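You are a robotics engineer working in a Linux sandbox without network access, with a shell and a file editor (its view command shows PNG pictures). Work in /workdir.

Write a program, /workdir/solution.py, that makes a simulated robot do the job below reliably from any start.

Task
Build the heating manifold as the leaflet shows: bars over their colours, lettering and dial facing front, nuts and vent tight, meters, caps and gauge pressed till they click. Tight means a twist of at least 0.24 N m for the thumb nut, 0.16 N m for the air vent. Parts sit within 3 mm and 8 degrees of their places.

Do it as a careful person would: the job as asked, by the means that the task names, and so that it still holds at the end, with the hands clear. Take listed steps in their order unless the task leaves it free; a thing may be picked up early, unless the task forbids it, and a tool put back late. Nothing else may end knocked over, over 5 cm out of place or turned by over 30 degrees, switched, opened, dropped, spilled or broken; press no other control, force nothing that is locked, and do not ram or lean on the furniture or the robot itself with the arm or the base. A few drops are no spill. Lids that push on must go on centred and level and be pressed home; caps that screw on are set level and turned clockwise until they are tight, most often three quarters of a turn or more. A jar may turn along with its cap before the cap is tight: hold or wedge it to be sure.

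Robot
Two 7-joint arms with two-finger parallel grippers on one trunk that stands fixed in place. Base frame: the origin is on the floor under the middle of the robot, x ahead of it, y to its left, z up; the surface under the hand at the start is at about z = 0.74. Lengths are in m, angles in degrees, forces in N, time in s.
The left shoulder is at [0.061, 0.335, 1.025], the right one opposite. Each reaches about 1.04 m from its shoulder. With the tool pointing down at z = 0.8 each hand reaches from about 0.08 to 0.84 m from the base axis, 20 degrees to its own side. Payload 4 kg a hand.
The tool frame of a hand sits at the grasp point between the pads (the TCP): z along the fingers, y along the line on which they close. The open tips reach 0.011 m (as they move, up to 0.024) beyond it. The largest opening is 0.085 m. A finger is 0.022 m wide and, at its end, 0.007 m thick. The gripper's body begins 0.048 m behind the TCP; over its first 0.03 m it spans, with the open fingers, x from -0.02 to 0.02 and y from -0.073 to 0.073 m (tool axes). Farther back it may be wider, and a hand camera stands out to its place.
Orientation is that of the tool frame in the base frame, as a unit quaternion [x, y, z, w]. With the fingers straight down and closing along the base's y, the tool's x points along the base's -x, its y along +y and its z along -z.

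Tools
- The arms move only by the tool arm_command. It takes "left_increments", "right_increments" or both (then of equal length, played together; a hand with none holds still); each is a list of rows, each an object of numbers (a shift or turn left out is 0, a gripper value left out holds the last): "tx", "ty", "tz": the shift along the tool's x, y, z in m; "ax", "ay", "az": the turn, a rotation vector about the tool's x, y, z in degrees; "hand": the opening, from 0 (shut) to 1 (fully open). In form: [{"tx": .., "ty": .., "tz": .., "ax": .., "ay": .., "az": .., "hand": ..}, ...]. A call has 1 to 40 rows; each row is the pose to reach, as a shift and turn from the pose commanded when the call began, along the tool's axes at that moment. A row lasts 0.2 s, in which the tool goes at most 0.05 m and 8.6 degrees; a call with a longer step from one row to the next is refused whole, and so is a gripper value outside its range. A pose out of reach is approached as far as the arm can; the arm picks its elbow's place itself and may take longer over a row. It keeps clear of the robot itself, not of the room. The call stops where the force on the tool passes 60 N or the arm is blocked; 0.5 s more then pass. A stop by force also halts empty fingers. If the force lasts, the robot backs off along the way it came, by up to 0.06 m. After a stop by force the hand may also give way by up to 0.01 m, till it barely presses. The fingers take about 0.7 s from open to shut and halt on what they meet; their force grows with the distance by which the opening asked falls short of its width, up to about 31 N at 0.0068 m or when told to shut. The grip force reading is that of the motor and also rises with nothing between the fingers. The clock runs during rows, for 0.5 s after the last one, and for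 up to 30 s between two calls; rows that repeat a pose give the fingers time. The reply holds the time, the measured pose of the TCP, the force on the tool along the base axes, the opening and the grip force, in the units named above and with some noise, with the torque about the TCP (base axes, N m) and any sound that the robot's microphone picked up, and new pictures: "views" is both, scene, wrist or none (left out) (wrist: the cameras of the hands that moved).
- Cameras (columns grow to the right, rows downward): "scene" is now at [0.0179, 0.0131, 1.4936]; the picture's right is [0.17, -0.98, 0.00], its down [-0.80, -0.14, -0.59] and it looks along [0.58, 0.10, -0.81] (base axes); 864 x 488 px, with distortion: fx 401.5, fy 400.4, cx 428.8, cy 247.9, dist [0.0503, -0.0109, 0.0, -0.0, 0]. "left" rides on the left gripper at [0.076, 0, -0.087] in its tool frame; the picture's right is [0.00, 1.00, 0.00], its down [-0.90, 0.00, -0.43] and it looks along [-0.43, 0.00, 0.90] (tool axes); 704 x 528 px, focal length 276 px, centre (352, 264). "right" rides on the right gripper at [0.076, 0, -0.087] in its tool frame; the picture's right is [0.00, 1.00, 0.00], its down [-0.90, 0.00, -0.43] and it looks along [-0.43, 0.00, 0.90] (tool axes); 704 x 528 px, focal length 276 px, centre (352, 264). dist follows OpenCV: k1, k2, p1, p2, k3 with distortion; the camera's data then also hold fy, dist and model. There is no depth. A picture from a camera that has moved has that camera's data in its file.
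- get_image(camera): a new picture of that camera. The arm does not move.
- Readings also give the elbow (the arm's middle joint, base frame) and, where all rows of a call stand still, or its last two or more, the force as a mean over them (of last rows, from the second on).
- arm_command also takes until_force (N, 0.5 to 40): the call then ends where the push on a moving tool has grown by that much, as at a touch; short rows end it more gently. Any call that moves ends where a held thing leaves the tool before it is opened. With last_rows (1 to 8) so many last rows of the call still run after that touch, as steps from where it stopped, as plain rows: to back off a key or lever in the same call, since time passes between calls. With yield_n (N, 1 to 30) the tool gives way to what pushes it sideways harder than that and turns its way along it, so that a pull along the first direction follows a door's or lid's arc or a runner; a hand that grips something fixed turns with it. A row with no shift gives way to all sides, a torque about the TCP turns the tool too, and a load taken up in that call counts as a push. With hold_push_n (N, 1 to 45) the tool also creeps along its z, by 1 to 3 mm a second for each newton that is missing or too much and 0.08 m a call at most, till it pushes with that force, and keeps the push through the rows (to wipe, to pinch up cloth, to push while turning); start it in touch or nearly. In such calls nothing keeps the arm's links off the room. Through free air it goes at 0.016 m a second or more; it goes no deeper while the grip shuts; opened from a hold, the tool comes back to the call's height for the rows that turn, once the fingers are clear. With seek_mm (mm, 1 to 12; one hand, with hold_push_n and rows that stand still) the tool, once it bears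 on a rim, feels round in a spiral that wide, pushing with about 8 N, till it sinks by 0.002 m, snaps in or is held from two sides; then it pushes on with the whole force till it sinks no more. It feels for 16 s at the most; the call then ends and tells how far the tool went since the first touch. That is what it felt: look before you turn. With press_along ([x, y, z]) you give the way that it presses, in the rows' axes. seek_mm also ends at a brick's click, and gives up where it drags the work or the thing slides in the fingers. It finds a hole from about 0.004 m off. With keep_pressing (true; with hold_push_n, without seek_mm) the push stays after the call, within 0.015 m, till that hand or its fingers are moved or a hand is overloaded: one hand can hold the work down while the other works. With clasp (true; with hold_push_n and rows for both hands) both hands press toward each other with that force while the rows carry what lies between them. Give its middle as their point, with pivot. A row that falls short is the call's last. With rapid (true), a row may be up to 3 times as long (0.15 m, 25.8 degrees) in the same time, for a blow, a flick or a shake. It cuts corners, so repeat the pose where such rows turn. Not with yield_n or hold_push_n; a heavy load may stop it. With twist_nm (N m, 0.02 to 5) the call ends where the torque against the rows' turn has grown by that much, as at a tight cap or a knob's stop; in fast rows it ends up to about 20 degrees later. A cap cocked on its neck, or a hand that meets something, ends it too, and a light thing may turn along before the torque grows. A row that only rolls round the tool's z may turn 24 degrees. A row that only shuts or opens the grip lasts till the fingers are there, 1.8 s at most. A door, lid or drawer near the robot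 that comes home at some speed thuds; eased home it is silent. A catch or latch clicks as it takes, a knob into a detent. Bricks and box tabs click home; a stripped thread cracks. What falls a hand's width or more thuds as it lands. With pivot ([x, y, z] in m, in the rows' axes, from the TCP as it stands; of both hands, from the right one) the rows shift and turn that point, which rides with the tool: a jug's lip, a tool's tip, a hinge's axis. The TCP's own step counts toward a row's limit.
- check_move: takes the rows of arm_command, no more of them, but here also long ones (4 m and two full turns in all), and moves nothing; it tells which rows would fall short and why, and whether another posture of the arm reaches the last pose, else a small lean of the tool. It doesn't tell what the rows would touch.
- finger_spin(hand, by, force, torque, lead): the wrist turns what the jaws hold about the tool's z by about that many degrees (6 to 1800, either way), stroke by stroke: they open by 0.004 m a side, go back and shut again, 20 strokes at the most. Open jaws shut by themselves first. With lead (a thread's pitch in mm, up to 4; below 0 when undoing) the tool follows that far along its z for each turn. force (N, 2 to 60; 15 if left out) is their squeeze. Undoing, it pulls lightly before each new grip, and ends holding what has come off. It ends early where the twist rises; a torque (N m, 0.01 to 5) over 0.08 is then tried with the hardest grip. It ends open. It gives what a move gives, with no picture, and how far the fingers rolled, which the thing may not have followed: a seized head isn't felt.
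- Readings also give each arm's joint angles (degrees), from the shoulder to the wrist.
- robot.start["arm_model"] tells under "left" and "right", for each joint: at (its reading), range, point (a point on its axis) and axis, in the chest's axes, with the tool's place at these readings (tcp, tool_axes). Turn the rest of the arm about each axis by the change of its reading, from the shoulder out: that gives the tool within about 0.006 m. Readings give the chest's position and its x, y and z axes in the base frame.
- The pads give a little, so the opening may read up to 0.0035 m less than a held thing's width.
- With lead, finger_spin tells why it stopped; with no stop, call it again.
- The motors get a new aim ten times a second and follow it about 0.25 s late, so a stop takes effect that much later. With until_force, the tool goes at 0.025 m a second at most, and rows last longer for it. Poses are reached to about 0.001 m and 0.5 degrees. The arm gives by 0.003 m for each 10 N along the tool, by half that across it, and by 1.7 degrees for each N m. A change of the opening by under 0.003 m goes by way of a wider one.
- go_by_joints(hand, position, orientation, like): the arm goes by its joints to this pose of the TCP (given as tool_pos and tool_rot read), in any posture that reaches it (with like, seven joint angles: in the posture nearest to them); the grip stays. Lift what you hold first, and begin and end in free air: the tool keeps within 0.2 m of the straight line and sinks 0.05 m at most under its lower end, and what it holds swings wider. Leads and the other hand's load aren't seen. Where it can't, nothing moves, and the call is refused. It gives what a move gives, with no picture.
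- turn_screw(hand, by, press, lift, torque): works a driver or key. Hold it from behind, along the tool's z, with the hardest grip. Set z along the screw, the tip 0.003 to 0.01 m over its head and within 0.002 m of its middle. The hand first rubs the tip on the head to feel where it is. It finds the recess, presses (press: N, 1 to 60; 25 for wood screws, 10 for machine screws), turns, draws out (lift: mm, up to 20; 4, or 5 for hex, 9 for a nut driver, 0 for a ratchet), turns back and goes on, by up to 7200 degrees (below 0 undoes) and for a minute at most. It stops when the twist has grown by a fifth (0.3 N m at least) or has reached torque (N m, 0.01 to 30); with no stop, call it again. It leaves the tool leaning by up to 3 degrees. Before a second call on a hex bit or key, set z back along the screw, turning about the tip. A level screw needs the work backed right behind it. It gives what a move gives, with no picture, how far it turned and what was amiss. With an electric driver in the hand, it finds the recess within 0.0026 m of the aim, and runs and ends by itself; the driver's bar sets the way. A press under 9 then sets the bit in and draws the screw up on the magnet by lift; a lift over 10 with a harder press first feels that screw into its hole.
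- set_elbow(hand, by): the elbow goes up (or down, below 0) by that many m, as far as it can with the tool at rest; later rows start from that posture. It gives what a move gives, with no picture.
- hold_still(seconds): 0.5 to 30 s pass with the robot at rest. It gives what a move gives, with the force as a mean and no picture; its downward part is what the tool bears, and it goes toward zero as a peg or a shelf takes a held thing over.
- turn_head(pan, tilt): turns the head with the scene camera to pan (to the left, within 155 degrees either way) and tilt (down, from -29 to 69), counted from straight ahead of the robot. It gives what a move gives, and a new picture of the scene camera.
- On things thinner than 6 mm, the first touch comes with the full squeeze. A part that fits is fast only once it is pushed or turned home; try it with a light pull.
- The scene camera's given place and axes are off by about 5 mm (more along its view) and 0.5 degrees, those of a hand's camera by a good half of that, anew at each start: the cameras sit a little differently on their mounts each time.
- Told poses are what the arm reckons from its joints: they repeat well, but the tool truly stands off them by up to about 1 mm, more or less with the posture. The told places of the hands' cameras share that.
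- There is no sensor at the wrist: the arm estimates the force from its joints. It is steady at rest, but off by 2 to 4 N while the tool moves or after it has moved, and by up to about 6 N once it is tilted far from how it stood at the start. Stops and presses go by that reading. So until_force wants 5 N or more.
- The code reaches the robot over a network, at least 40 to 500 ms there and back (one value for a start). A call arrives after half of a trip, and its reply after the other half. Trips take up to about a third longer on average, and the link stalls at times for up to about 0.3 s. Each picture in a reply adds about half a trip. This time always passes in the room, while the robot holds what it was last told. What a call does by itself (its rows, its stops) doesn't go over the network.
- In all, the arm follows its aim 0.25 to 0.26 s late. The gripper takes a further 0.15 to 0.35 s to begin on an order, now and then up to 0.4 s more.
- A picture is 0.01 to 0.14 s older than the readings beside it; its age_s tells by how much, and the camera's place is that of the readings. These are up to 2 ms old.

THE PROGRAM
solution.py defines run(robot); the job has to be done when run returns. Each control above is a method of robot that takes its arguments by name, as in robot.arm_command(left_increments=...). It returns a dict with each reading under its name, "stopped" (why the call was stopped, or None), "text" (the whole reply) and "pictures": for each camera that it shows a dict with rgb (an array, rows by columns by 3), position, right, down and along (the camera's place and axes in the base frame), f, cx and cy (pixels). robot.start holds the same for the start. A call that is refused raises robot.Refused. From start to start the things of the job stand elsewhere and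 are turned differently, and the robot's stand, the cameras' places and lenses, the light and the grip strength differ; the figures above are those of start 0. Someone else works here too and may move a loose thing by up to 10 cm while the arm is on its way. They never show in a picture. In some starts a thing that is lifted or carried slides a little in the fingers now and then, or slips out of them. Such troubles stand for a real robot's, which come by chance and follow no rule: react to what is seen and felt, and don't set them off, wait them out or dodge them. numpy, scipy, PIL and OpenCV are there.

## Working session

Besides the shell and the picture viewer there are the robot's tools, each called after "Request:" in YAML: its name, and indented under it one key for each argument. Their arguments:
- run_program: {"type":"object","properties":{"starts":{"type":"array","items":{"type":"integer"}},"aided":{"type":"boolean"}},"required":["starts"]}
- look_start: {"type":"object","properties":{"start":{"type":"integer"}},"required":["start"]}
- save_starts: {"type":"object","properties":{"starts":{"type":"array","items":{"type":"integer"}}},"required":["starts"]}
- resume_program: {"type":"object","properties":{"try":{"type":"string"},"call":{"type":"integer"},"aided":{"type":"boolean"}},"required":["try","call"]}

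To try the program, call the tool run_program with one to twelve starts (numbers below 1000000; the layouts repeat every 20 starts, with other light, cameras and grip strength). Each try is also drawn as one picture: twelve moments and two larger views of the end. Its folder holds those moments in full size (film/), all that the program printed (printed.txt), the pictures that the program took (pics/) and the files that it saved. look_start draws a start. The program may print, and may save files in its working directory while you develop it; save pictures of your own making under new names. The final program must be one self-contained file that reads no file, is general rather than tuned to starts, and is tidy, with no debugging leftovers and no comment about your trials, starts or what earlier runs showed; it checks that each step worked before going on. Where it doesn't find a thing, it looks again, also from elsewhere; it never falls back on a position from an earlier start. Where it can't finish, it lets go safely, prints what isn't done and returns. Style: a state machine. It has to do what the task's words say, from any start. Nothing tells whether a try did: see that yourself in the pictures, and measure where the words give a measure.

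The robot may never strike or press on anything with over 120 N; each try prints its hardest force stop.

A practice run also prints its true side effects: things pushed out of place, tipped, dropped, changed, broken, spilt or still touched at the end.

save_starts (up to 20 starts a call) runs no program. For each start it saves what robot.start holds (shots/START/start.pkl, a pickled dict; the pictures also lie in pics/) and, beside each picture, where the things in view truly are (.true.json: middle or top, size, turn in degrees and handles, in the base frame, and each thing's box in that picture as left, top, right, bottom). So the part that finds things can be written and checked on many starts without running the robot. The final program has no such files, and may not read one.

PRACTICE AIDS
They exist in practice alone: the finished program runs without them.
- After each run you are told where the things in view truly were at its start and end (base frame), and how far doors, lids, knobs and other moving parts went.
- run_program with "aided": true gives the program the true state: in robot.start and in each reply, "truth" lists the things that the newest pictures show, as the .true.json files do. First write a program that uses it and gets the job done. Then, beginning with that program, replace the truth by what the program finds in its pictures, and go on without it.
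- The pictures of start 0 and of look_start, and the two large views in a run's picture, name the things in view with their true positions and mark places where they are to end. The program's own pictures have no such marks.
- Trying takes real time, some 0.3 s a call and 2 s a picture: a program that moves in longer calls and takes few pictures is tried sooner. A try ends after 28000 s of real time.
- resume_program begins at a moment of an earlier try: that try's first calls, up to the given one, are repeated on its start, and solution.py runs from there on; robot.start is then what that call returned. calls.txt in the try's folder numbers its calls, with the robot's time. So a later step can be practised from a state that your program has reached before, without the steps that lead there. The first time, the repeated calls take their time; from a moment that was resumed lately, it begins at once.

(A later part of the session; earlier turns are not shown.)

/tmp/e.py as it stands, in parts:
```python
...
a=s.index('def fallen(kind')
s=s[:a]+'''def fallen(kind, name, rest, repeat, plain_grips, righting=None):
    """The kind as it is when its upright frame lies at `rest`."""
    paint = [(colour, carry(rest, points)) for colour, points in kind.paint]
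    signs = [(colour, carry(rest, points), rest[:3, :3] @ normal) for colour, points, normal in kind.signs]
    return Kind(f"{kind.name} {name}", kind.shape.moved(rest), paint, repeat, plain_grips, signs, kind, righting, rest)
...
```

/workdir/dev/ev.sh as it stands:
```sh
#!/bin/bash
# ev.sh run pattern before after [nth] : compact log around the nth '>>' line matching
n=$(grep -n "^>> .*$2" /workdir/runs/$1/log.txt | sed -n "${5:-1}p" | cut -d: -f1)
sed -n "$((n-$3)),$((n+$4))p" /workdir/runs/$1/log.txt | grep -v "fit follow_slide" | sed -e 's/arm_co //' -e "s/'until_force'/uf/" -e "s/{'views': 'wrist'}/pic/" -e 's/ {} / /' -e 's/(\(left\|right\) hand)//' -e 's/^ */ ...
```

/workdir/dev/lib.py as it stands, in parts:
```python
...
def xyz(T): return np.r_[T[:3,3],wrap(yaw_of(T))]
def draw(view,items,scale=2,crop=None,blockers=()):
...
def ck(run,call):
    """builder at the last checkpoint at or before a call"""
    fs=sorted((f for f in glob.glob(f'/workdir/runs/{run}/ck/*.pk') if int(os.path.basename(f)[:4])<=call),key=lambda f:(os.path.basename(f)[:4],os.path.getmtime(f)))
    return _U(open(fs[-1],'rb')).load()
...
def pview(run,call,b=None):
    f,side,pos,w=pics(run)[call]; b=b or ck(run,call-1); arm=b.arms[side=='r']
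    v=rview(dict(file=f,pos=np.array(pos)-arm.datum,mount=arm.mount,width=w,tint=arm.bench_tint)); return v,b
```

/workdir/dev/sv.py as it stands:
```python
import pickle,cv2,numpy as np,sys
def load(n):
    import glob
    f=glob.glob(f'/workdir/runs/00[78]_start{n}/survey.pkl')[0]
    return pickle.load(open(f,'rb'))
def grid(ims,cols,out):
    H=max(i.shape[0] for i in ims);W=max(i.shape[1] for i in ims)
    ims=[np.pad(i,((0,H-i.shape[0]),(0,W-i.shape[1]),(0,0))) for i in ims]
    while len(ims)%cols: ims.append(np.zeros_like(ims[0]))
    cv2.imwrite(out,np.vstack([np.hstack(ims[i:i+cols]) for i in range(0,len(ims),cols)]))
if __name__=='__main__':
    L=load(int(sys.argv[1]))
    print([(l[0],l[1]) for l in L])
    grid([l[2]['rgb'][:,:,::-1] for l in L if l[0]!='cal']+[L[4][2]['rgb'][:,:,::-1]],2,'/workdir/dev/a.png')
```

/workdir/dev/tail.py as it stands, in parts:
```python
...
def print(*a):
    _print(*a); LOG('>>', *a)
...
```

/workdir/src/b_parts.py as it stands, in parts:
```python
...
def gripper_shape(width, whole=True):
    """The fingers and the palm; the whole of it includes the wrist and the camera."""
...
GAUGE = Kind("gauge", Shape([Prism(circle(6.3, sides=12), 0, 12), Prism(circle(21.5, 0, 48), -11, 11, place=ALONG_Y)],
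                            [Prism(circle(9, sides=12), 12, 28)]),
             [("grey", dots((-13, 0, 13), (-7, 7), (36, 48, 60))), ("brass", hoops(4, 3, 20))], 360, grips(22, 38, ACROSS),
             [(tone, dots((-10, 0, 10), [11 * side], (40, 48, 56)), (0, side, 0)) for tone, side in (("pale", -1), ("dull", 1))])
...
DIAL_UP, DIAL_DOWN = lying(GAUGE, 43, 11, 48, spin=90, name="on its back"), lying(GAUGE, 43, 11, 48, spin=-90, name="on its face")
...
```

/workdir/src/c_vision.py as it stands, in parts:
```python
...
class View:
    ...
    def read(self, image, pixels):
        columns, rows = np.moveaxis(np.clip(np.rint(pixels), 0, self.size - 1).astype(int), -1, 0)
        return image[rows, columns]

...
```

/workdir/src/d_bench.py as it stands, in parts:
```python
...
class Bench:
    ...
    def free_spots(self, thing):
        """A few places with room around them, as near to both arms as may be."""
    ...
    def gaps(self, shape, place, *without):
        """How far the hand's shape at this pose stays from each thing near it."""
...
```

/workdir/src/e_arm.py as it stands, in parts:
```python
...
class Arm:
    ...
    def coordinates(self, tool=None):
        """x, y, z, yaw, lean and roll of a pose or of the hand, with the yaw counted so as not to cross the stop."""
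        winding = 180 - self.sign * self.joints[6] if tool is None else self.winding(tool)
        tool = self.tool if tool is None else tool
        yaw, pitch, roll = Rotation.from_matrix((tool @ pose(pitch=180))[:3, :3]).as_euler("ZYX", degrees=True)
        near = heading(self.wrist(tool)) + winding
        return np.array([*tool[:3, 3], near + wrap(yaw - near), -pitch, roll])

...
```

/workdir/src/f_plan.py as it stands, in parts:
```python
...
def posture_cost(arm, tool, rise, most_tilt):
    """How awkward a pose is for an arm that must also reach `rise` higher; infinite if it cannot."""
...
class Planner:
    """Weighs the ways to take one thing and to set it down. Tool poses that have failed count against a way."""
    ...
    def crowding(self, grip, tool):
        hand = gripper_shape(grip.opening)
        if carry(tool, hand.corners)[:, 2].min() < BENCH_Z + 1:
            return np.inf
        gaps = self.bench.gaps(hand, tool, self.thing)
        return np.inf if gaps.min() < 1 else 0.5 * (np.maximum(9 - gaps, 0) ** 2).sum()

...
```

Request:
run_program:
  starts: [200,202,203,206,207,208,209,211,212,214,215,219]

```text
start 200: the program ran to its end; ended at 1705 s after 579 calls; force stops 0; side effects: none; picture: runs/023_start200/film.png
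truly, at the start (base frame, m): manifold bracket middle [0.616, 0.057, 0.789], turned -87.0 degrees; red manifold bar middle [0.738, 0.44, 0.78], turned -97.0 degrees; blue manifold bar middle [0.666, 0.449, 0.78], turned -97.0 degrees; clamp strap middle [0.464, 0.347, 0.748], turned 85.0 degrees; clamp strap middle [0.363, 0.064, 0.748], turned -169.0 degrees; red lock collar middle [0.482, 0.123, 0.752], turned 165.0 degrees; valve insert middle [0.438, -0.07, 0.755], turned 133.0 degrees; red lock collar middle [0.493, -0.203, 0.752], turned -5.0 degrees; valve insert middle [0.809, -0.411, 0.755], turned -171.0 degrees; red lock collar middle [0.826, -0.283, 0.752], turned -145.0 degrees; valve insert middle [0.638, -0.136, 0.755], turned -61.0 degrees; thumb nut middle [0.437, 0.448, 0.749], turned -100.0 degrees; thumb nut middle [0.545, 0.473, 0.749], turned -97.0 degrees; flow meter middle [0.735, -0.2, 0.775], turned -93.0 degrees; blue valve cap middle [0.561, -0.182, 0.759], turned 29.0 degrees; flow meter middle [0.732, -0.26, 0.775], turned -93.0 degrees
truly, at the end (base frame, m): manifold bracket middle [0.616, 0.057, 0.789], turned -87.0 degrees; red manifold bar middle [0.571, 0.056, 0.794], turned -87.0 degrees; blue manifold bar middle [0.66, 0.06, 0.794], turned -87.0 degrees; clamp strap middle [0.61, 0.181, 0.814], turned 94.0 degrees; clamp strap middle [0.623, -0.067, 0.814], turned 92.0 degrees; red lock collar middle [0.567, 0.134, 0.824], turned 154.0 degrees; red lock collar middle [0.57, 0.084, 0.824], turned 44.0 degrees; red lock collar middle [0.572, 0.033, 0.824], turned -82.0 degrees; thumb nut middle [0.623, -0.068, 0.831], turned 161.0 degrees; thumb nut middle [0.609, 0.181, 0.831], turned -175.0 degrees; flow meter middle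 [0.566, 0.133, 0.844], turned -86.0 degrees; blue valve cap middle [0.656, 0.137, 0.831], turned 35.0 degrees; flow meter middle [0.569, 0.084, 0.844], turned -28.0 degrees; blue valve cap middle [0.659, 0.088, 0.831], turned -35.0 degrees; flow meter middle [0.572, 0.034, 0.844], turned -87.0 degrees; blue valve cap middle [0.662, 0.038, 0.831], turned -9.0 degrees
insert 1: the insert is not where it was
cap 1: stopped in row 9 (left hand): the held thing left the tool; the commanded pose is now the measured one
cap 1: the cap is not where it was
cap 1: the cap is not where it was
The manifold is built.

start 202: the program ran to its end; ended at 1353 s after 474 calls; force stops 0; side effects: none; picture: runs/023_start202/film.png
truly, at the start (base frame, m): manifold bracket middle [0.57, -0.075, 0.789], turned 24.0 degrees; red manifold bar middle [0.795, 0.257, 0.78], turned -90.0 degrees; blue manifold bar middle [0.723, 0.257, 0.78], turned -90.0 degrees; clamp strap middle [0.493, 0.174, 0.748], turned -124.0 degrees; clamp strap middle [0.387, 0.295, 0.748], turned -164.0 degrees; red lock collar middle [0.497, -0.346, 0.752], turned 43.0 degrees; valve insert middle [0.888, -0.392, 0.755], turned 96.0 degrees; red lock collar middle [0.524, -0.414, 0.752], turned -54.0 degrees; valve insert middle [0.603, -0.342, 0.755], turned 17.0 degrees; red lock collar middle [0.54, -0.569, 0.752], turned 121.0 degrees; valve insert middle [0.392, -0.339, 0.755], turned -92.0 degrees; thumb nut middle [0.5, 0.26, 0.749], turned -149.0 degrees; thumb nut middle [0.538, 0.333, 0.749], turned -142.0 degrees; flow meter middle [0.786, -0.331, 0.775], turned -88.0 degrees; blue valve cap middle [0.69, -0.253, 0.759], turned -7.0 degrees; flow meter middle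 [0.788, -0.391, 0.775], turned -88.0 degrees
truly, at the end (base frame, m): manifold bracket middle [0.57, -0.075, 0.789], turned 24.0 degrees; red manifold bar middle [0.588, -0.117, 0.794], turned 24.0 degrees; blue manifold bar middle [0.552, -0.034, 0.794], turned 24.0 degrees; clamp strap middle [0.457, -0.127, 0.814], turned -156.0 degrees; clamp strap middle [0.685, -0.024, 0.814], turned 24.0 degrees; red lock collar middle [0.516, -0.148, 0.824], turned 67.0 degrees; red lock collar middle [0.562, -0.128, 0.824], turned -16.0 degrees; red lock collar middle [0.608, -0.108, 0.824], turned 175.0 degrees; thumb nut middle [0.456, -0.126, 0.831], turned 115.0 degrees; thumb nut middle [0.684, -0.024, 0.831], turned 145.0 degrees; flow meter middle [0.517, -0.149, 0.844], turned -40.0 degrees; blue valve cap middle [0.481, -0.066, 0.831], turned 32.0 degrees; flow meter middle [0.563, -0.128, 0.844], turned -35.0 degrees; blue valve cap middle [0.527, -0.045, 0.831], turned 27.0 degrees; flow meter middle [0.608, -0.108, 0.844], turned -37.0 degrees; blue valve cap middle [0.572, -0.025, 0.831], turned -64.0 degrees
thumb nut 2: stopped in row 9 (left hand): the held thing left the tool; the commanded pose is now the measured one
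thumb nut 2: the thumb nut on its side is not where it was
air vent: the manifold is not where it was
gauge: the manifold is not where it was
The manifold is built.

start 203: the program ran to its end; ended at 1264 s after 442 calls; force stops 0; side effects: none; picture: runs/023_start203/film.png
truly, at the start (base frame, m): manifold bracket middle [0.408, 0.132, 0.789], turned -165.0 degrees; red manifold bar middle [0.729, 0.401, 0.78], turned -87.0 degrees; blue manifold bar middle [0.658, 0.397, 0.78], turned -87.0 degrees; clamp strap middle [0.65, 0.027, 0.748], turned 42.0 degrees; clamp strap middle [0.438, 0.393, 0.748], turned -42.0 degrees; red lock collar middle [0.421, -0.117, 0.752], turned 107.0 degrees; valve insert middle [0.498, -0.084, 0.755], turned 162.0 degrees; red lock collar middle [0.657, -0.513, 0.752], turned 167.0 degrees; valve insert middle [0.621, -0.091, 0.755], turned 92.0 degrees; red lock collar middle [0.388, -0.434, 0.752], turned -59.0 degrees; valve insert middle [0.566, -0.434, 0.755], turned -85.0 degrees; thumb nut middle [0.581, 0.332, 0.749], turned -94.0 degrees; thumb nut middle [0.464, 0.291, 0.749], turned -79.0 degrees; flow meter middle [0.722, -0.233, 0.775], turned -85.0 degrees; blue valve cap middle [0.564, -0.247, 0.759], turned -97.0 degrees; flow meter middle [0.727, -0.292, 0.775], turned -85.0 degrees
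truly, at the end (base frame, m): manifold bracket middle [0.408, 0.132, 0.789], turned -165.0 degrees; red manifold bar middle [0.397, 0.175, 0.794], turned -165.0 degrees; blue manifold bar middle [0.42, 0.088, 0.794], turned -165.0 degrees; clamp strap middle [0.53, 0.164, 0.814], turned 15.0 degrees; clamp strap middle [0.288, 0.099, 0.814], turned -165.0 degrees; red lock collar middle [0.472, 0.195, 0.824], turned 136.0 degrees; red lock collar middle [0.376, 0.17, 0.824], turned -132.0 degrees; red lock collar middle [0.424, 0.182, 0.824], turned 1.0 degrees; thumb nut middle [0.288, 0.1, 0.831], turned 164.0 degrees; thumb nut middle [0.529, 0.164, 0.831], turned -140.0 degrees; flow meter middle [0.473, 0.195, 0.844], turned -44.0 degrees; blue valve cap middle [0.447, 0.096, 0.831], turned -66.0 degrees; flow meter middle [0.424, 0.182, 0.844], turned -47.0 degrees; blue valve cap middle [0.495, 0.108, 0.831], turned -89.0 degrees; flow meter middle [0.376, 0.169, 0.844], turned 14.0 degrees; blue valve cap middle [0.399, 0.083, 0.831], turned -24.0 degrees
thumb nut 2: the thumb nut is not where it was
The manifold is built.

start 206: the program ran to its end; ended at 1236 s after 435 calls; force stops 0; side effects: none; picture: runs/023_start206/film.png
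truly, at the start (base frame, m): manifold bracket middle [0.577, 0.062, 0.789], turned -92.0 degrees; red manifold bar middle [0.748, 0.447, 0.78], turned -80.0 degrees; blue manifold bar middle [0.677, 0.435, 0.78], turned -80.0 degrees; clamp strap middle [0.367, 0.219, 0.748], turned -107.0 degrees; clamp strap middle [0.498, 0.311, 0.748], turned -33.0 degrees; red lock collar middle [0.445, 0.101, 0.752], turned 98.0 degrees; valve insert middle [0.717, -0.471, 0.755], turned -37.0 degrees; red lock collar middle [0.435, -0.008, 0.752], turned 13.0 degrees; valve insert middle [0.722, -0.012, 0.755], turned -62.0 degrees; red lock collar middle [0.325, -0.123, 0.752], turned -119.0 degrees; valve insert middle [0.343, -0.007, 0.755], turned -4.0 degrees; thumb nut middle [0.391, 0.366, 0.749], turned -129.0 degrees; thumb nut middle [0.572, 0.411, 0.749], turned -116.0 degrees; flow meter middle [0.747, -0.204, 0.775], turned -94.0 degrees; blue valve cap middle [0.522, -0.153, 0.759], turned -58.0 degrees; flow meter middle [0.743, -0.264, 0.775], turned -94.0 degrees
truly, at the end (base frame, m): manifold bracket middle [0.577, 0.062, 0.789], turned -92.0 degrees; red manifold bar middle [0.532, 0.064, 0.794], turned -92.0 degrees; blue manifold bar middle [0.622, 0.06, 0.794], turned -92.0 degrees; clamp strap middle [0.572, -0.063, 0.814], turned -92.0 degrees; clamp strap middle [0.582, 0.187, 0.814], turned -93.0 degrees; red lock collar middle [0.535, 0.143, 0.824], turned 96.0 degrees; red lock collar middle [0.533, 0.093, 0.824], turned -14.0 degrees; red lock collar middle [0.531, 0.043, 0.824], turned -106.0 degrees; thumb nut middle [0.572, -0.063, 0.831], turned -177.0 degrees; thumb nut middle [0.582, 0.187, 0.831], turned 166.0 degrees; flow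 meter middle [0.535, 0.142, 0.844], turned -32.0 degrees; blue valve cap middle [0.625, 0.138, 0.831], turned -76.0 degrees; flow meter middle [0.533, 0.092, 0.844], turned -31.0 degrees; blue valve cap middle [0.623, 0.088, 0.831], turned -54.0 degrees; flow meter middle [0.531, 0.042, 0.844], turned -92.0 degrees; blue valve cap middle [0.621, 0.038, 0.831], turned -18.0 degrees
The manifold is built.

start 207: the program ran to its end; ended at 1395 s after 508 calls; force stops 0; side effects: none; picture: runs/023_start207/film.png
truly, at the start (base frame, m): manifold bracket middle [0.45, 0.115, 0.789], turned -102.0 degrees; red manifold bar middle [0.782, 0.339, 0.78], turned -90.0 degrees; blue manifold bar middle [0.71, 0.339, 0.78], turned -90.0 degrees; clamp strap middle [0.52, 0.333, 0.748], turned 101.0 degrees; clamp strap middle [0.687, 0.131, 0.748], turned 76.0 degrees; red lock collar middle [0.62, -0.085, 0.752], turned -176.0 degrees; valve insert middle [0.878, -0.343, 0.755], turned 45.0 degrees; red lock collar middle [0.608, -0.002, 0.752], turned -104.0 degrees; valve insert middle [0.701, -0.027, 0.755], turned -151.0 degrees; red lock collar middle [0.604, -0.265, 0.752], turned -104.0 degrees; valve insert middle [0.557, -0.221, 0.755], turned 83.0 degrees; thumb nut middle [0.534, 0.489, 0.749], turned -65.0 degrees; thumb nut middle [0.597, 0.479, 0.749], turned -85.0 degrees; flow meter middle [0.782, -0.175, 0.775], turned -90.0 degrees; blue valve cap middle [0.591, -0.155, 0.759], turned -65.0 degrees; flow meter middle [0.782, -0.235, 0.775], turned -90.0 degrees
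truly, at the end (base frame, m): manifold bracket middle [0.45, 0.115, 0.789], turned -102.0 degrees; red manifold bar middle [0.406, 0.125, 0.794], turned -102.0 degrees; blue manifold bar middle [0.494, 0.106, 0.794], turned -102.0 degrees; clamp strap middle [0.477, 0.237, 0.814], turned 78.0 degrees; clamp strap middle [0.422, -0.008, 0.816], turned 73.0 degrees; red lock collar middle [0.413, 0.153, 0.824], turned 142.0 degrees; red lock collar middle [0.423, 0.201, 0.824], turned -147.0 degrees; red lock collar middle [0.402, 0.104, 0.824], turned -56.0 degrees; thumb nut middle [0.476, 0.237, 0.831], turned -142.0 degrees; thumb nut middle [0.423, -0.008, 0.833], turned -178.0 degrees; flow meter middle [0.423, 0.201, 0.844], turned -48.0 degrees; blue valve cap middle [0.5, 0.133, 0.831], turned -31.0 degrees; flow meter middle [0.412, 0.152, 0.844], turned -30.0 degrees; blue valve cap middle [0.511, 0.182, 0.831], turned -113.0 degrees; flow meter middle [0.402, 0.103, 0.844], turned -101.0 degrees; blue valve cap middle [0.49, 0.084, 0.831], turned -78.0 degrees
insert 3: stopped in row 9 (right hand): the held thing left the tool; the commanded pose is now the measured one
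insert 3: stopped in row 10 (right hand): the held thing left the tool; the commanded pose is now the measured one
gauge: stopped in row 11 (right hand): the held thing left the tool; the commanded pose is now the measured one
gauge: no gauge can be taken hold of
gauge: no gauge can be taken hold of
gauge: no gauge can be taken hold of
Not done: gauge

start 208: the program ran to its end; ended at 1219 s after 459 calls; force stops 0; side effects: none; picture: runs/023_start208/film.png
truly, at the start (base frame, m): manifold bracket middle [0.48, 0.028, 0.789], turned 39.0 degrees; red manifold bar middle [0.786, 0.275, 0.78], turned -94.0 degrees; blue manifold bar middle [0.714, 0.28, 0.78], turned -94.0 degrees; clamp strap middle [0.454, 0.411, 0.748], turned -168.0 degrees; clamp strap middle [0.554, 0.302, 0.748], turned 100.0 degrees; red lock collar middle [0.507, -0.263, 0.752], turned 152.0 degrees; valve insert middle [0.459, -0.368, 0.755], turned 61.0 degrees; red lock collar middle [0.884, -0.411, 0.752], turned 86.0 degrees; valve insert middle [0.765, 0.019, 0.755], turned 161.0 degrees; red lock collar middle [0.439, -0.304, 0.752], turned 103.0 degrees; valve insert middle [0.682, -0.344, 0.755], turned -31.0 degrees; thumb nut middle [0.566, 0.399, 0.749], turned -96.0 degrees; thumb nut middle [0.618, 0.423, 0.749], turned -107.0 degrees; flow meter middle [0.782, -0.225, 0.775], turned -90.0 degrees; blue valve cap middle [0.637, -0.236, 0.759], turned 19.0 degrees; flow meter middle [0.782, -0.285, 0.775], turned -90.0 degrees
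truly, at the end (base frame, m): manifold bracket middle [0.479, 0.028, 0.789], turned 39.0 degrees; red manifold bar middle [0.508, -0.007, 0.794], turned 39.0 degrees; blue manifold bar middle [0.451, 0.063, 0.794], turned 39.0 degrees; clamp strap middle [0.577, 0.106, 0.814], turned -141.0 degrees; clamp strap middle [0.383, -0.052, 0.814], turned 39.0 degrees; red lock collar middle [0.447, -0.057, 0.824], turned 176.0 degrees; red lock collar middle [0.525, 0.007, 0.824], turned 125.0 degrees; red lock collar middle [0.486, -0.025, 0.824], turned 143.0 degrees; thumb nut middle [0.382, -0.051, 0.831], turned 153.0 degrees; thumb nut middle [0.576, 0.107, 0.831], turned 157.0 degrees; flow meter middle [0.447, -0.057, 0.844], turned -21.0 degrees; blue valve cap middle [0.391, 0.014, 0.831], turned 43.0 degrees; flow meter middle [0.486, -0.025, 0.844], turned -21.0 degrees; blue valve cap middle [0.43, 0.045, 0.831], turned -44.0 degrees; flow meter middle [0.525, 0.006, 0.844], turned -22.0 degrees; blue valve cap middle [0.468, 0.077, 0.831], turned -72.0 degrees
The manifold is built.

start 209: the program ran to its end; ended at 1195 s after 451 calls; force stops 0; side effects: none; picture: runs/023_start209/film.png
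truly, at the start (base frame, m): manifold bracket middle [0.549, 0.049, 0.789], turned 67.0 degrees; red manifold bar middle [0.746, 0.395, 0.78], turned -90.0 degrees; blue manifold bar middle [0.674, 0.395, 0.78], turned -90.0 degrees; clamp strap middle [0.513, 0.555, 0.748], turned -165.0 degrees; clamp strap middle [0.551, 0.315, 0.748], turned -24.0 degrees; red lock collar middle [0.371, -0.285, 0.752], turned 170.0 degrees; valve insert middle [0.715, 0.07, 0.755], turned 141.0 degrees; red lock collar middle [0.83, -0.231, 0.752], turned -81.0 degrees; valve insert middle [0.734, -0.081, 0.755], turned -19.0 degrees; red lock collar middle [0.469, -0.393, 0.752], turned -8.0 degrees; valve insert middle [0.83, -0.282, 0.755], turned 29.0 degrees; thumb nut middle [0.433, 0.456, 0.749], turned -77.0 degrees; thumb nut middle [0.455, 0.352, 0.749], turned -103.0 degrees; flow meter middle [0.733, -0.201, 0.775], turned -96.0 degrees; blue valve cap middle [0.505, -0.172, 0.759], turned -57.0 degrees; flow meter middle [0.726, -0.261, 0.775], turned -96.0 degrees
truly, at the end (base frame, m): manifold bracket middle [0.549, 0.049, 0.789], turned 67.0 degrees; red manifold bar middle [0.59, 0.032, 0.794], turned 67.0 degrees; blue manifold bar middle [0.507, 0.066, 0.794], turned 67.0 degrees; clamp strap middle [0.597, 0.164, 0.814], turned 67.0 degrees; clamp strap middle [0.5, -0.065, 0.814], turned -113.0 degrees; red lock collar middle [0.561, -0.04, 0.824], turned -153.0 degrees; red lock collar middle [0.58, 0.007, 0.824], turned -29.0 degrees; red lock collar middle [0.6, 0.052, 0.824], turned 45.0 degrees; thumb nut middle [0.597, 0.165, 0.831], turned -165.0 degrees; thumb nut middle [0.5, -0.066, 0.831], turned 168.0 degrees; flow meter middle [0.56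, -0.04, 0.844], turned -52.0 degrees; blue valve cap middle [0.477, -0.006, 0.831], turned -35.0 degrees; flow meter middle [0.579, 0.006, 0.844], turned -53.0 degrees; blue valve cap middle [0.496, 0.04, 0.831], turned -47.0 degrees; flow meter middle [0.599, 0.052, 0.844], turned -113.0 degrees; blue valve cap middle [0.516, 0.086, 0.831], turned -71.0 degrees
The manifold is built.

start 211: the program ran to its end; ended at 1123 s after 434 calls; force stops 0; side effects: none; picture: runs/023_start211/film.png
truly, at the start (base frame, m): manifold bracket middle [0.572, 0.059, 0.789], turned -91.0 degrees; red manifold bar middle [0.754, 0.448, 0.78], turned -85.0 degrees; blue manifold bar middle [0.682, 0.442, 0.78], turned -85.0 degrees; clamp strap middle [0.459, 0.382, 0.748], turned 114.0 degrees; clamp strap middle [0.725, 0.028, 0.748], turned -150.0 degrees; red lock collar middle [0.485, -0.189, 0.752], turned 147.0 degrees; valve insert middle [0.781, -0.344, 0.755], turned -153.0 degrees; red lock collar middle [0.789, -0.23, 0.752], turned 111.0 degrees; valve insert middle [0.414, 0.057, 0.755], turned -18.0 degrees; red lock collar middle [0.403, -0.323, 0.752], turned -82.0 degrees; valve insert middle [0.497, -0.264, 0.755], turned -108.0 degrees; thumb nut middle [0.462, 0.462, 0.749], turned -52.0 degrees; thumb nut middle [0.567, 0.456, 0.749], turned -170.0 degrees; flow meter middle [0.723, -0.166, 0.775], turned -92.0 degrees; blue valve cap middle [0.585, -0.131, 0.759], turned -89.0 degrees; flow meter middle [0.721, -0.226, 0.775], turned -92.0 degrees
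truly, at the end (base frame, m): manifold bracket middle [0.572, 0.059, 0.789], turned -91.0 degrees; red manifold bar middle [0.527, 0.06, 0.794], turned -91.0 degrees; blue manifold bar middle [0.617, 0.058, 0.794], turned -91.0 degrees; clamp strap middle [0.571, -0.066, 0.814], turned 89.0 degrees; clamp strap middle [0.573, 0.183, 0.814], turned -91.0 degrees; red lock collar middle [0.528, 0.138, 0.824], turned -169.0 degrees; valve insert middle [0.617, 0.036, 0.828], turned -90.0 degrees; red lock collar middle [0.527, 0.088, 0.824], turned 171.0 degrees; red lock collar middle [0.528, 0.038, 0.824], turned -23.0 degrees; valve insert middle [0.618, 0.086, 0.828], turned -30.0 degrees; thumb nut middle [0.57, -0.066, 0.831], turned -161.0 degrees; thumb nut middle [0.574, 0.184, 0.831], turned 110.0 degrees; flow meter middle [0.528, 0.138, 0.844], turned -91.0 degrees; blue valve cap middle [0.618, 0.136, 0.831], turned -60.0 degrees; flow meter middle [0.528, 0.088, 0.844], turned -30.0 degrees; blue valve cap middle [0.618, 0.086, 0.831], turned -55.0 degrees
The manifold is built.

start 212: the program ran to its end; ended at 1248 s after 455 calls; force stops 0; side effects: none; picture: runs/023_start212/film.png
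truly, at the start (base frame, m): manifold bracket middle [0.586, -0.035, 0.789], turned 96.0 degrees; red manifold bar middle [0.798, 0.319, 0.78], turned -90.0 degrees; blue manifold bar middle [0.726, 0.319, 0.78], turned -90.0 degrees; clamp strap middle [0.536, 0.161, 0.748], turned 82.0 degrees; clamp strap middle [0.493, 0.268, 0.748], turned 107.0 degrees; red lock collar middle [0.742, -0.543, 0.752], turned 0.0 degrees; valve insert middle [0.454, -0.419, 0.755], turned 8.0 degrees; red lock collar middle [0.515, -0.478, 0.752], turned -126.0 degrees; valve insert middle [0.838, -0.34, 0.755], turned 11.0 degrees; red lock collar middle [0.807, -0.503, 0.752], turned 109.0 degrees; valve insert middle [0.428, -0.288, 0.755], turned 73.0 degrees; thumb nut middle [0.556, 0.377, 0.749], turned -125.0 degrees; thumb nut middle [0.661, 0.271, 0.749], turned 55.0 degrees; flow meter middle [0.758, -0.247, 0.775], turned -88.0 degrees; blue valve cap middle [0.557, -0.289, 0.759], turned 9.0 degrees; flow meter middle [0.76, -0.307, 0.775], turned -88.0 degrees
truly, at the end (base frame, m): manifold bracket middle [0.586, -0.035, 0.789], turned 96.0 degrees; red manifold bar middle [0.631, -0.032, 0.794], turned 95.0 degrees; blue manifold bar middle [0.541, -0.04, 0.794], turned 96.0 degrees; clamp strap middle [0.598, -0.16, 0.814], turned -84.0 degrees; clamp strap middle [0.574, 0.089, 0.814], turned 95.0 degrees; red lock collar middle [0.628, -0.01, 0.824], turned 81.0 degrees; red lock collar middle [0.638, -0.109, 0.824], turned -46.0 degrees; red lock collar middle [0.634, -0.06, 0.824], turned -155.0 degrees; thumb nut middle [0.573, 0.089, 0.831], turned 156.0 degrees; thumb nut middle [0.598, -0.16, 0.831], turned -33.0 degrees; flow meter middle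 [0.638, -0.11, 0.844], turned -85.0 degrees; blue valve cap middle [0.549, -0.118, 0.831], turned 75.0 degrees; flow meter middle [0.633, -0.06, 0.844], turned -24.0 degrees; blue valve cap middle [0.544, -0.068, 0.831], turned -15.0 degrees; flow meter middle [0.628, -0.01, 0.844], turned 36.0 degrees; blue valve cap middle [0.539, -0.018, 0.831], turned 21.0 degrees
The manifold is built.

start 214: the program ran to its end; ended at 1220 s after 466 calls; force stops 0; side effects: none; picture: runs/023_start214/film.png
truly, at the start (base frame, m): manifold bracket middle [0.596, 0.045, 0.789], turned 157.0 degrees; red manifold bar middle [0.732, 0.395, 0.78], turned -88.0 degrees; blue manifold bar middle [0.66, 0.393, 0.78], turned -88.0 degrees; clamp strap middle [0.491, 0.279, 0.748], turned -11.0 degrees; clamp strap middle [0.323, 0.407, 0.748], turned -177.0 degrees; red lock collar middle [0.523, -0.408, 0.752], turned 93.0 degrees; valve insert middle [0.395, -0.329, 0.755], turned -155.0 degrees; red lock collar middle [0.673, -0.444, 0.752], turned -108.0 degrees; valve insert middle [0.814, -0.291, 0.755], turned -74.0 degrees; red lock collar middle [0.685, -0.508, 0.752], turned -130.0 degrees; valve insert middle [0.549, -0.288, 0.755], turned -51.0 degrees; thumb nut middle [0.51, 0.435, 0.749], turned -122.0 degrees; thumb nut middle [0.576, 0.49, 0.749], turned -113.0 degrees; flow meter middle [0.732, -0.175, 0.775], turned -90.0 degrees; blue valve cap middle [0.5, -0.182, 0.759], turned 36.0 degrees; flow meter middle [0.732, -0.235, 0.775], turned -90.0 degrees
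truly, at the end (base frame, m): manifold bracket middle [0.596, 0.045, 0.789], turned 157.0 degrees; red manifold bar middle [0.613, 0.086, 0.794], turned 157.0 degrees; blue manifold bar middle [0.579, 0.003, 0.794], turned 157.0 degrees; clamp strap middle [0.712, -0.003, 0.814], turned -23.0 degrees; clamp strap middle [0.481, 0.092, 0.814], turned 157.0 degrees; red lock collar middle [0.685, 0.057, 0.824], turned 115.0 degrees; red lock collar middle [0.639, 0.075, 0.824], turned -101.0 degrees; red lock collar middle [0.593, 0.095, 0.824], turned -107.0 degrees; thumb nut middle [0.711, -0.003, 0.831], turned -180.0 degrees; thumb nut middle [0.48, 0.093, 0.831], turned 157.0 degrees; flow meter middle [0.685, 0.056, 0.844], turned -85.0 degrees; blue valve cap middle [0.604, -0.008, 0.831], turned 28.0 degrees; flow meter middle [0.639, 0.075, 0.844], turned -83.0 degrees; blue valve cap middle [0.651, -0.027, 0.831], turned 137.0 degrees; flow meter middle [0.593, 0.094, 0.844], turned -143.0 degrees; blue valve cap middle [0.558, 0.012, 0.831], turned -107.0 degrees
strap 2: the strap is not where it was
strap 2: the strap is not where it was
strap 2: it does not go on
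The manifold is built.

start 215: the program ran to its end; ended at 1288 s after 501 calls; force stops 0; side effects: none; picture: runs/023_start215/film.png
truly, at the start (base frame, m): manifold bracket middle [0.557, 0.049, 0.789], turned -89.0 degrees; red manifold bar middle [0.758, 0.444, 0.78], turned -79.0 degrees; blue manifold bar middle [0.687, 0.43, 0.78], turned -79.0 degrees; clamp strap middle [0.4, 0.054, 0.748], turned 36.0 degrees; clamp strap middle [0.526, 0.539, 0.748], turned -119.0 degrees; red lock collar middle [0.352, -0.222, 0.752], turned -62.0 degrees; valve insert middle [0.822, -0.373, 0.755], turned 29.0 degrees; red lock collar middle [0.441, -0.342, 0.752], turned 154.0 degrees; valve insert middle [0.519, -0.138, 0.755], turned 157.0 degrees; red lock collar middle [0.825, -0.27, 0.752], turned 179.0 degrees; valve insert middle [0.679, -0.074, 0.755], turned -132.0 degrees; thumb nut middle [0.521, 0.368, 0.749], turned -68.0 degrees; thumb nut middle [0.573, 0.445, 0.749], turned -56.0 degrees; flow meter middle [0.732, -0.175, 0.775], turned -90.0 degrees; blue valve cap middle [0.519, -0.194, 0.759], turned -73.0 degrees; flow meter middle [0.732, -0.235, 0.775], turned -90.0 degrees
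truly, at the end (base frame, m): manifold bracket middle [0.557, 0.049, 0.789], turned -89.0 degrees; red manifold bar middle [0.512, 0.048, 0.794], turned -89.0 degrees; blue manifold bar middle [0.602, 0.049, 0.794], turned -89.0 degrees; clamp strap middle [0.555, 0.174, 0.814], turned 92.0 degrees; clamp strap middle [0.559, -0.076, 0.814], turned -89.0 degrees; red lock collar middle [0.51, 0.126, 0.824], turned -62.0 degrees; red lock collar middle [0.512, 0.076, 0.824], turned -145.0 degrees; red lock collar middle [0.514, 0.025, 0.824], turned -120.0 degrees; thumb nut middle [0.554, 0.174, 0.831], turned -142.0 degrees; thumb nut middle [0.559, -0.076, 0.831], turned 12.0 degrees; flow meter middle [0.511, 0.126, 0.844], turned -29.0 degrees; blue valve cap middle [0.6, 0.127, 0.831], turned -87.0 degrees; flow meter middle [0.512, 0.076, 0.844], turned -28.0 degrees; blue valve cap middle [0.601, 0.077, 0.831], turned -43.0 degrees; flow meter middle [0.513, 0.026, 0.844], turned -89.0 degrees; blue valve cap middle [0.602, 0.027, 0.831], turned -24.0 degrees
strap 1: stopped in row 7 (left hand): the held thing left the tool; the commanded pose is now the measured one
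strap 2: stopped in row 8 (left hand): the held thing left the tool; the commanded pose is now the measured one
strap 2: the fingers met something
strap 2: the strap on its side is not where it was
The manifold is built.

start 219: the program ran to its end; ended at 1539 s after 509 calls; force stops 0; side effects: none; picture: runs/023_start219/film.png
truly, at the start (base frame, m): manifold bracket middle [0.496, -0.115, 0.789], turned -23.0 degrees; red manifold bar middle [0.735, 0.218, 0.78], turned -87.0 degrees; blue manifold bar middle [0.663, 0.214, 0.78], turned -87.0 degrees; clamp strap middle [0.407, 0.173, 0.748], turned -175.0 degrees; clamp strap middle [0.54, 0.129, 0.748], turned 11.0 degrees; red lock collar middle [0.337, -0.423, 0.752], turned 175.0 degrees; valve insert middle [0.702, -0.125, 0.755], turned 83.0 degrees; red lock collar middle [0.578, -0.642, 0.752], turned -3.0 degrees; valve insert middle [0.837, -0.356, 0.755], turned 148.0 degrees; red lock collar middle [0.451, -0.404, 0.752], turned -114.0 degrees; valve insert middle [0.831, -0.407, 0.755], turned -112.0 degrees; thumb nut middle [0.523, 0.253, 0.749], turned -114.0 degrees; thumb nut middle [0.588, 0.346, 0.749], turned -88.0 degrees; flow meter middle [0.731, -0.338, 0.775], turned -92.0 degrees; blue valve cap middle [0.528, -0.306, 0.759], turned -89.0 degrees; flow meter middle [0.728, -0.398, 0.775], turned -92.0 degrees
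truly, at the end (base frame, m): manifold bracket middle [0.496, -0.115, 0.789], turned -23.0 degrees; red manifold bar middle [0.478, -0.156, 0.794], turned -23.0 degrees; blue manifold bar middle [0.512, -0.073, 0.794], turned -23.0 degrees; clamp strap middle [0.381, -0.067, 0.814], turned 157.0 degrees; clamp strap middle [0.611, -0.162, 0.814], turned -23.0 degrees; red lock collar middle [0.452, -0.145, 0.824], turned -177.0 degrees; red lock collar middle [0.498, -0.164, 0.824], turned 24.0 degrees; red lock collar middle [0.405, -0.126, 0.824], turned -100.0 degrees; thumb nut middle [0.381, -0.067, 0.831], turned 156.0 degrees; thumb nut middle [0.611, -0.163, 0.831], turned -177.0 degrees; flow meter middle [0.406, -0.126, 0.844], turned -83.0 degrees; blue valve cap middle [0.441, -0.043, 0.831], turned -82.0 degrees; flow meter middle [0.452, -0.145, 0.844], turned -82.0 degrees; blue valve cap middle [0.487, -0.062, 0.831], turned -94.0 degrees; flow meter middle [0.498, -0.164, 0.844], turned -24.0 degrees; blue valve cap middle [0.533, -0.082, 0.831], turned -80.0 degrees
air vent: stopped in row 8 (right hand): the held thing left the tool; the commanded pose is now the measured one
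air vent: stopped in row 10 (right hand): the held thing left the tool; the commanded pose is now the measured one
meter 2: the meter is not where it was
The manifold is built.
```

```bash
cd /workdir; bash dev/ev.sh 023_start207 "gauge: stopped" 14 50 1 150 | grep -v "^match\|^fit" | head -70
```

```text
[488] choose collar 3
plan gauge right gauge [781.8,-354.3,745,-90,0] hand yaw 270 lean 0  
[488] approach gauge
#489 t1345 r n18 pic [780.5,-355.5,864.3] w85.3 F[-0.3,2.1,0.6] g0   
plan gauge right gauge [782,-353.2,745,-89.3,0] hand yaw 271 lean 0  
[489] grasp gauge
#490 t1347 r n1 [780.3,-355.2,864.4] w34.7 F[-1.2,2.1,0.1] g0   
#491 t1348 r n2 [780.4,-353.3,843.4] w34.7 F[-0.7,1,1.6] g0   
#492 t1350 r n9 {uf: 12} [781.4,-353.7,807.9] w34.7 F[-2,0.5,-2.4] g0   
#493 t1352 r n1 [781.3,-353.3,807.7] w22.0 F[-1.6,1.2,-1.8] g33   
#494 t1354 r n4 [781.4,-353.2,829.1] w22.0 F[0,-0.2,-0.7] g33   
[494] carry gauge
#495 t1356 r n19 pic [622.9,-198.7,859.7] w0.0 F[-1.9,2.2,-1.6] g26 @ 11 : the held thing left the tool  
>> gauge: stopped in row 11 : the held thing left the tool; the commanded pose is now the measured one
[495] recover gauge
#496 t1358 r n1 [624.7,-202.8,859.1] w0.0 F[-0.2,1.9,0.6] g27   
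#497 t1359 r n2 [624.1,-203,873.8] w0.0 F[-0.7,0.5,-1.5] g27   
#498 t1360 r n1 pic [624.2,-202.9,874] w85.3 F[-0.6,1.1,-1.8] g0   
[498] choose gauge
[498] search gauge
#499 t1364 r n12 pic [625.2,-202.9,900.4] w85.3 F[0.3,0.6,-0.5] g0   
#500 t1369 r n16 pic [624.7,-202.4,899.4] w85.3 F[-0.6,2.3,1.1] g0   
lacking [] missing [] leaflet [831.8,64.4] 
gauge on its face [666.8,-283.5,740,-58.9,0]
[500] choose gauge
>> gauge: no gauge can be taken hold of
[500] recover gauge
#501 t1376 set_el r n0 {'by': 0.3} [624.8,-202.4,900.5] w85.3 F[-2.1,0,-2.1] g0   
#502 t1377 r n2 [624.6,-202.7,913.8] w85.3 F[-1.5,1.5,-2] g0   
#503 t1378 r n1 pic [624.7,-202.6,913.4] w85.3 F[-1.5,1.3,-2.2] g0   
[503] choose gauge
>> gauge: no gauge can be taken hold of
[503] recover gauge
#504 t1383 r n2 [624.8,-202.6,928.9] w85.3 F[-0.4,1.7,-2.8] g0   
#505 t1384 r n1 pic [624.7,-202.6,928.4] w85.3 F[-0.4,2,-2.5] g0   
[505] choose gauge
>> gauge: no gauge can be taken hold of
[505] recover gauge
#506 t1390 r n2 [625,-202.5,944.1] w85.3 F[-0.4,1.4,-2.3] g0   
#507 t1391 r n1 pic [624.7,-202.1,943.5] w85.3 F[-1.2,1.4,-1.4] g0   
[507] choose gauge
[507] finish gauge
#508 t1395 r n15 [350.7,-335.8,1072.1] w85.3 F[0.1,1,-1.8] g0   
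>> Not done: gauge
```

View /workdir/runs/023_start207/film.png

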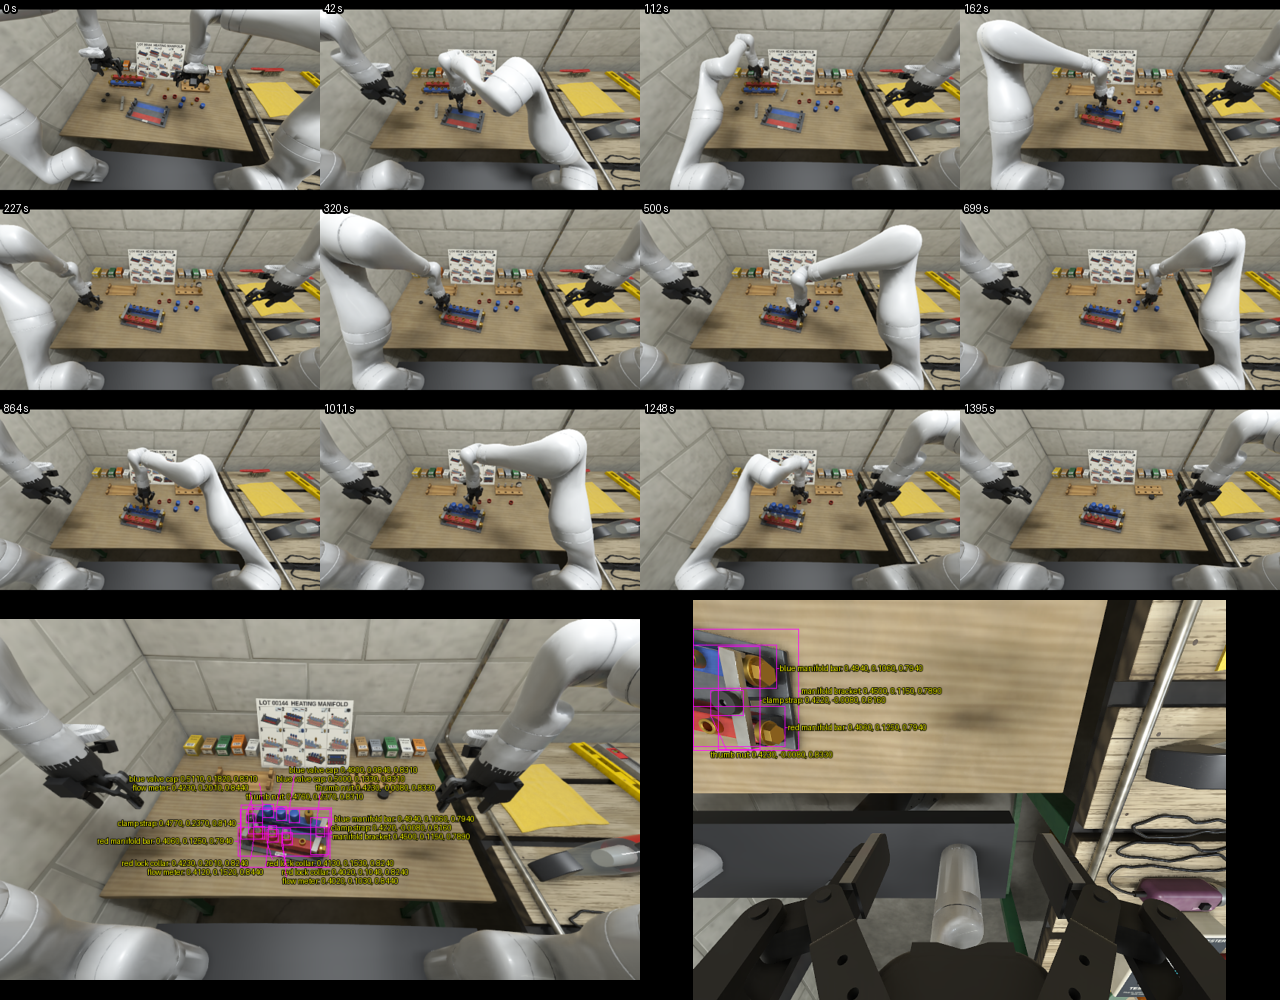

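```bash
cd /workdir; cat > /tmp/x.py <<'E'
exec(open('/workdir/dev/lib.py').read())
B=ck('023_start207',503); b=B.bench
for t in b.things:
    if t.kind.part is GAUGE or not t.holder: print(t.kind.name,xyz(t.place))
t=[t for t in b.things if t.kind.part is GAUGE][0]
print(t.kind.part is GAUGE, t.kind is DIAL_DOWN, b.free_spots(t))
P=Planner(b,B.arms,t,B.failed)
for name,gs in (('plain',t.kind.grips),('right',t.kind.righting.grips)):
  for g in gs:
    tool=t.place@g.place
    for arm in B.arms:
        pc=posture_cost(arm,tool,15,8)
        if pc<np.inf: c=arm.coordinates(tool); print(name,arm.side,g.width,'yaw %.0f lean %.0f'%(c[3],c[4]),round(pc,1),round(P.crowding(g,tool),1),np.sort(b.gaps(gripper_shape(g.opening),tool,t))[:2].round(0))
v,_=pview('023_start207',500); cv2.imwrite('/tmp/a.png',draw(v,[(t.kind.shape,t.place)],2,120))
E
python3 /tmp/x.py | head -40; grep -n "strap 1\|strap 2" runs/023_start207/log.txt | head -20 | cut -c1-140
```

```text
bracket [ 450.21  115.89  739.01 -102.13]
rack [ 749.83 -264.28  740.    -89.99]
stand [781.15 339.44 740.   -89.89]
stand [709.7  339.52 740.   -89.93]
gauge on its face [ 666.85 -283.53  740.    -58.89]
True True [array([ 350., -150.,  740.]), array([ 460., -170.,  740.]), array([630.,   0., 740.])]
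plain right 43 yaw 301 lean 0 3.8 inf [ -8. 118.]
plain right 43 yaw 301 lean 10 3.0 inf [ -8. 118.]
plain right 43 yaw 301 lean -10 4.4 inf [ -8. 119.]
plain right 43 yaw 301 lean 20 2.6 inf [ -6. 119.]
plain right 43 yaw 301 lean -20 4.9 inf [ -8. 119.]
plain right 43 yaw 301 lean 30 2.5 inf [ -4. 120.]
plain right 43 yaw 301 lean -30 5.2 inf [ -7. 120.]
plain right 43 yaw 121 lean 0 1.1 inf [ -8. 118.]
plain right 43 yaw 121 lean 10 0.9 inf [ -8. 119.]
plain right 43 yaw 121 lean -10 1.7 inf [ -8. 118.]
plain right 43 yaw 121 lean 20 0.8 inf [ -8. 119.]
plain right 43 yaw 121 lean -20 2.9 inf [ -6. 119.]
plain right 43 yaw 121 lean 30 0.9 inf [ -7. 105.]
plain right 43 yaw 121 lean -30 4.6 inf [ -4. 120.]
plain right 43 yaw 301 lean 0 3.8 inf [ -8. 118.]
plain right 43 yaw 301 lean 10 3.1 inf [ -7. 119.]
plain right 43 yaw 301 lean -10 4.4 inf [ -7. 119.]
plain right 43 yaw 301 lean 20 2.6 inf [ -7. 120.]
plain right 43 yaw 301 lean -20 4.9 inf [ -7. 120.]
plain right 43 yaw 301 lean 30 2.5 inf [ -5. 120.]
plain right 43 yaw 301 lean -30 5.2 inf [ -7. 121.]
plain right 43 yaw 121 lean 0 1.1 inf [ -8. 118.]
plain right 43 yaw 121 lean 10 0.9 inf [ -7. 119.]
plain right 43 yaw 121 lean -10 1.7 inf [ -7. 119.]
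plain right 43 yaw 121 lean 20 0.8 inf [ -7. 120.]
plain right 43 yaw 121 lean -20 2.9 inf [ -7. 120.]
plain right 43 yaw 121 lean 30 0.9 inf [ -7. 102.]
plain right 43 yaw 121 lean -30 4.6 inf [ -5. 120.]
plain right 43 yaw 301 lean 0 3.7 inf [ -6. 118.]
plain right 43 yaw 301 lean 10 3.0 inf [ -5. 120.]
plain right 43 yaw 301 lean -10 4.4 inf [ -6. 118.]
plain right 43 yaw 301 lean 20 2.5 inf [ -3. 122.]
plain right 43 yaw 301 lean -20 4.9 inf [ -6. 119.]
plain right 43 yaw 301 lean 30 2.5 inf [ -2. 124.]
121:     plan strap 1 left strap [518.7, 332.9, 740.0, 11.0, 0.0] hand yaw 191 lean -0  cpu 0.0
122:[58] approach strap 1
124:     plan strap 1 left strap [518.6, 333.4, 740.0, 11.2, 0.0] hand yaw 191 lean 0  cpu 0.4
125:[59] grasp strap 1
131:[64] carry strap 1
138:[65] seat strap 1
141:[67] release strap 1
146:[71] inspect strap 1
148:[71] choose strap 1
149:     plan strap 2 left strap [686.3, 131.5, 740.0, 166.4, 0.0] hand yaw 166 lean 0  cpu 0.0
150:[71] approach strap 2
152:     plan strap 2 left strap [685.4, 131.3, 740.0, 166.4, 0.0] hand yaw 166 lean -0  cpu 0.6
153:[72] grasp strap 2
159:[77] carry strap 2
166:[78] seat strap 2
169:[80] release strap 2
174:[84] inspect strap 2
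176:[84] choose strap 2
```

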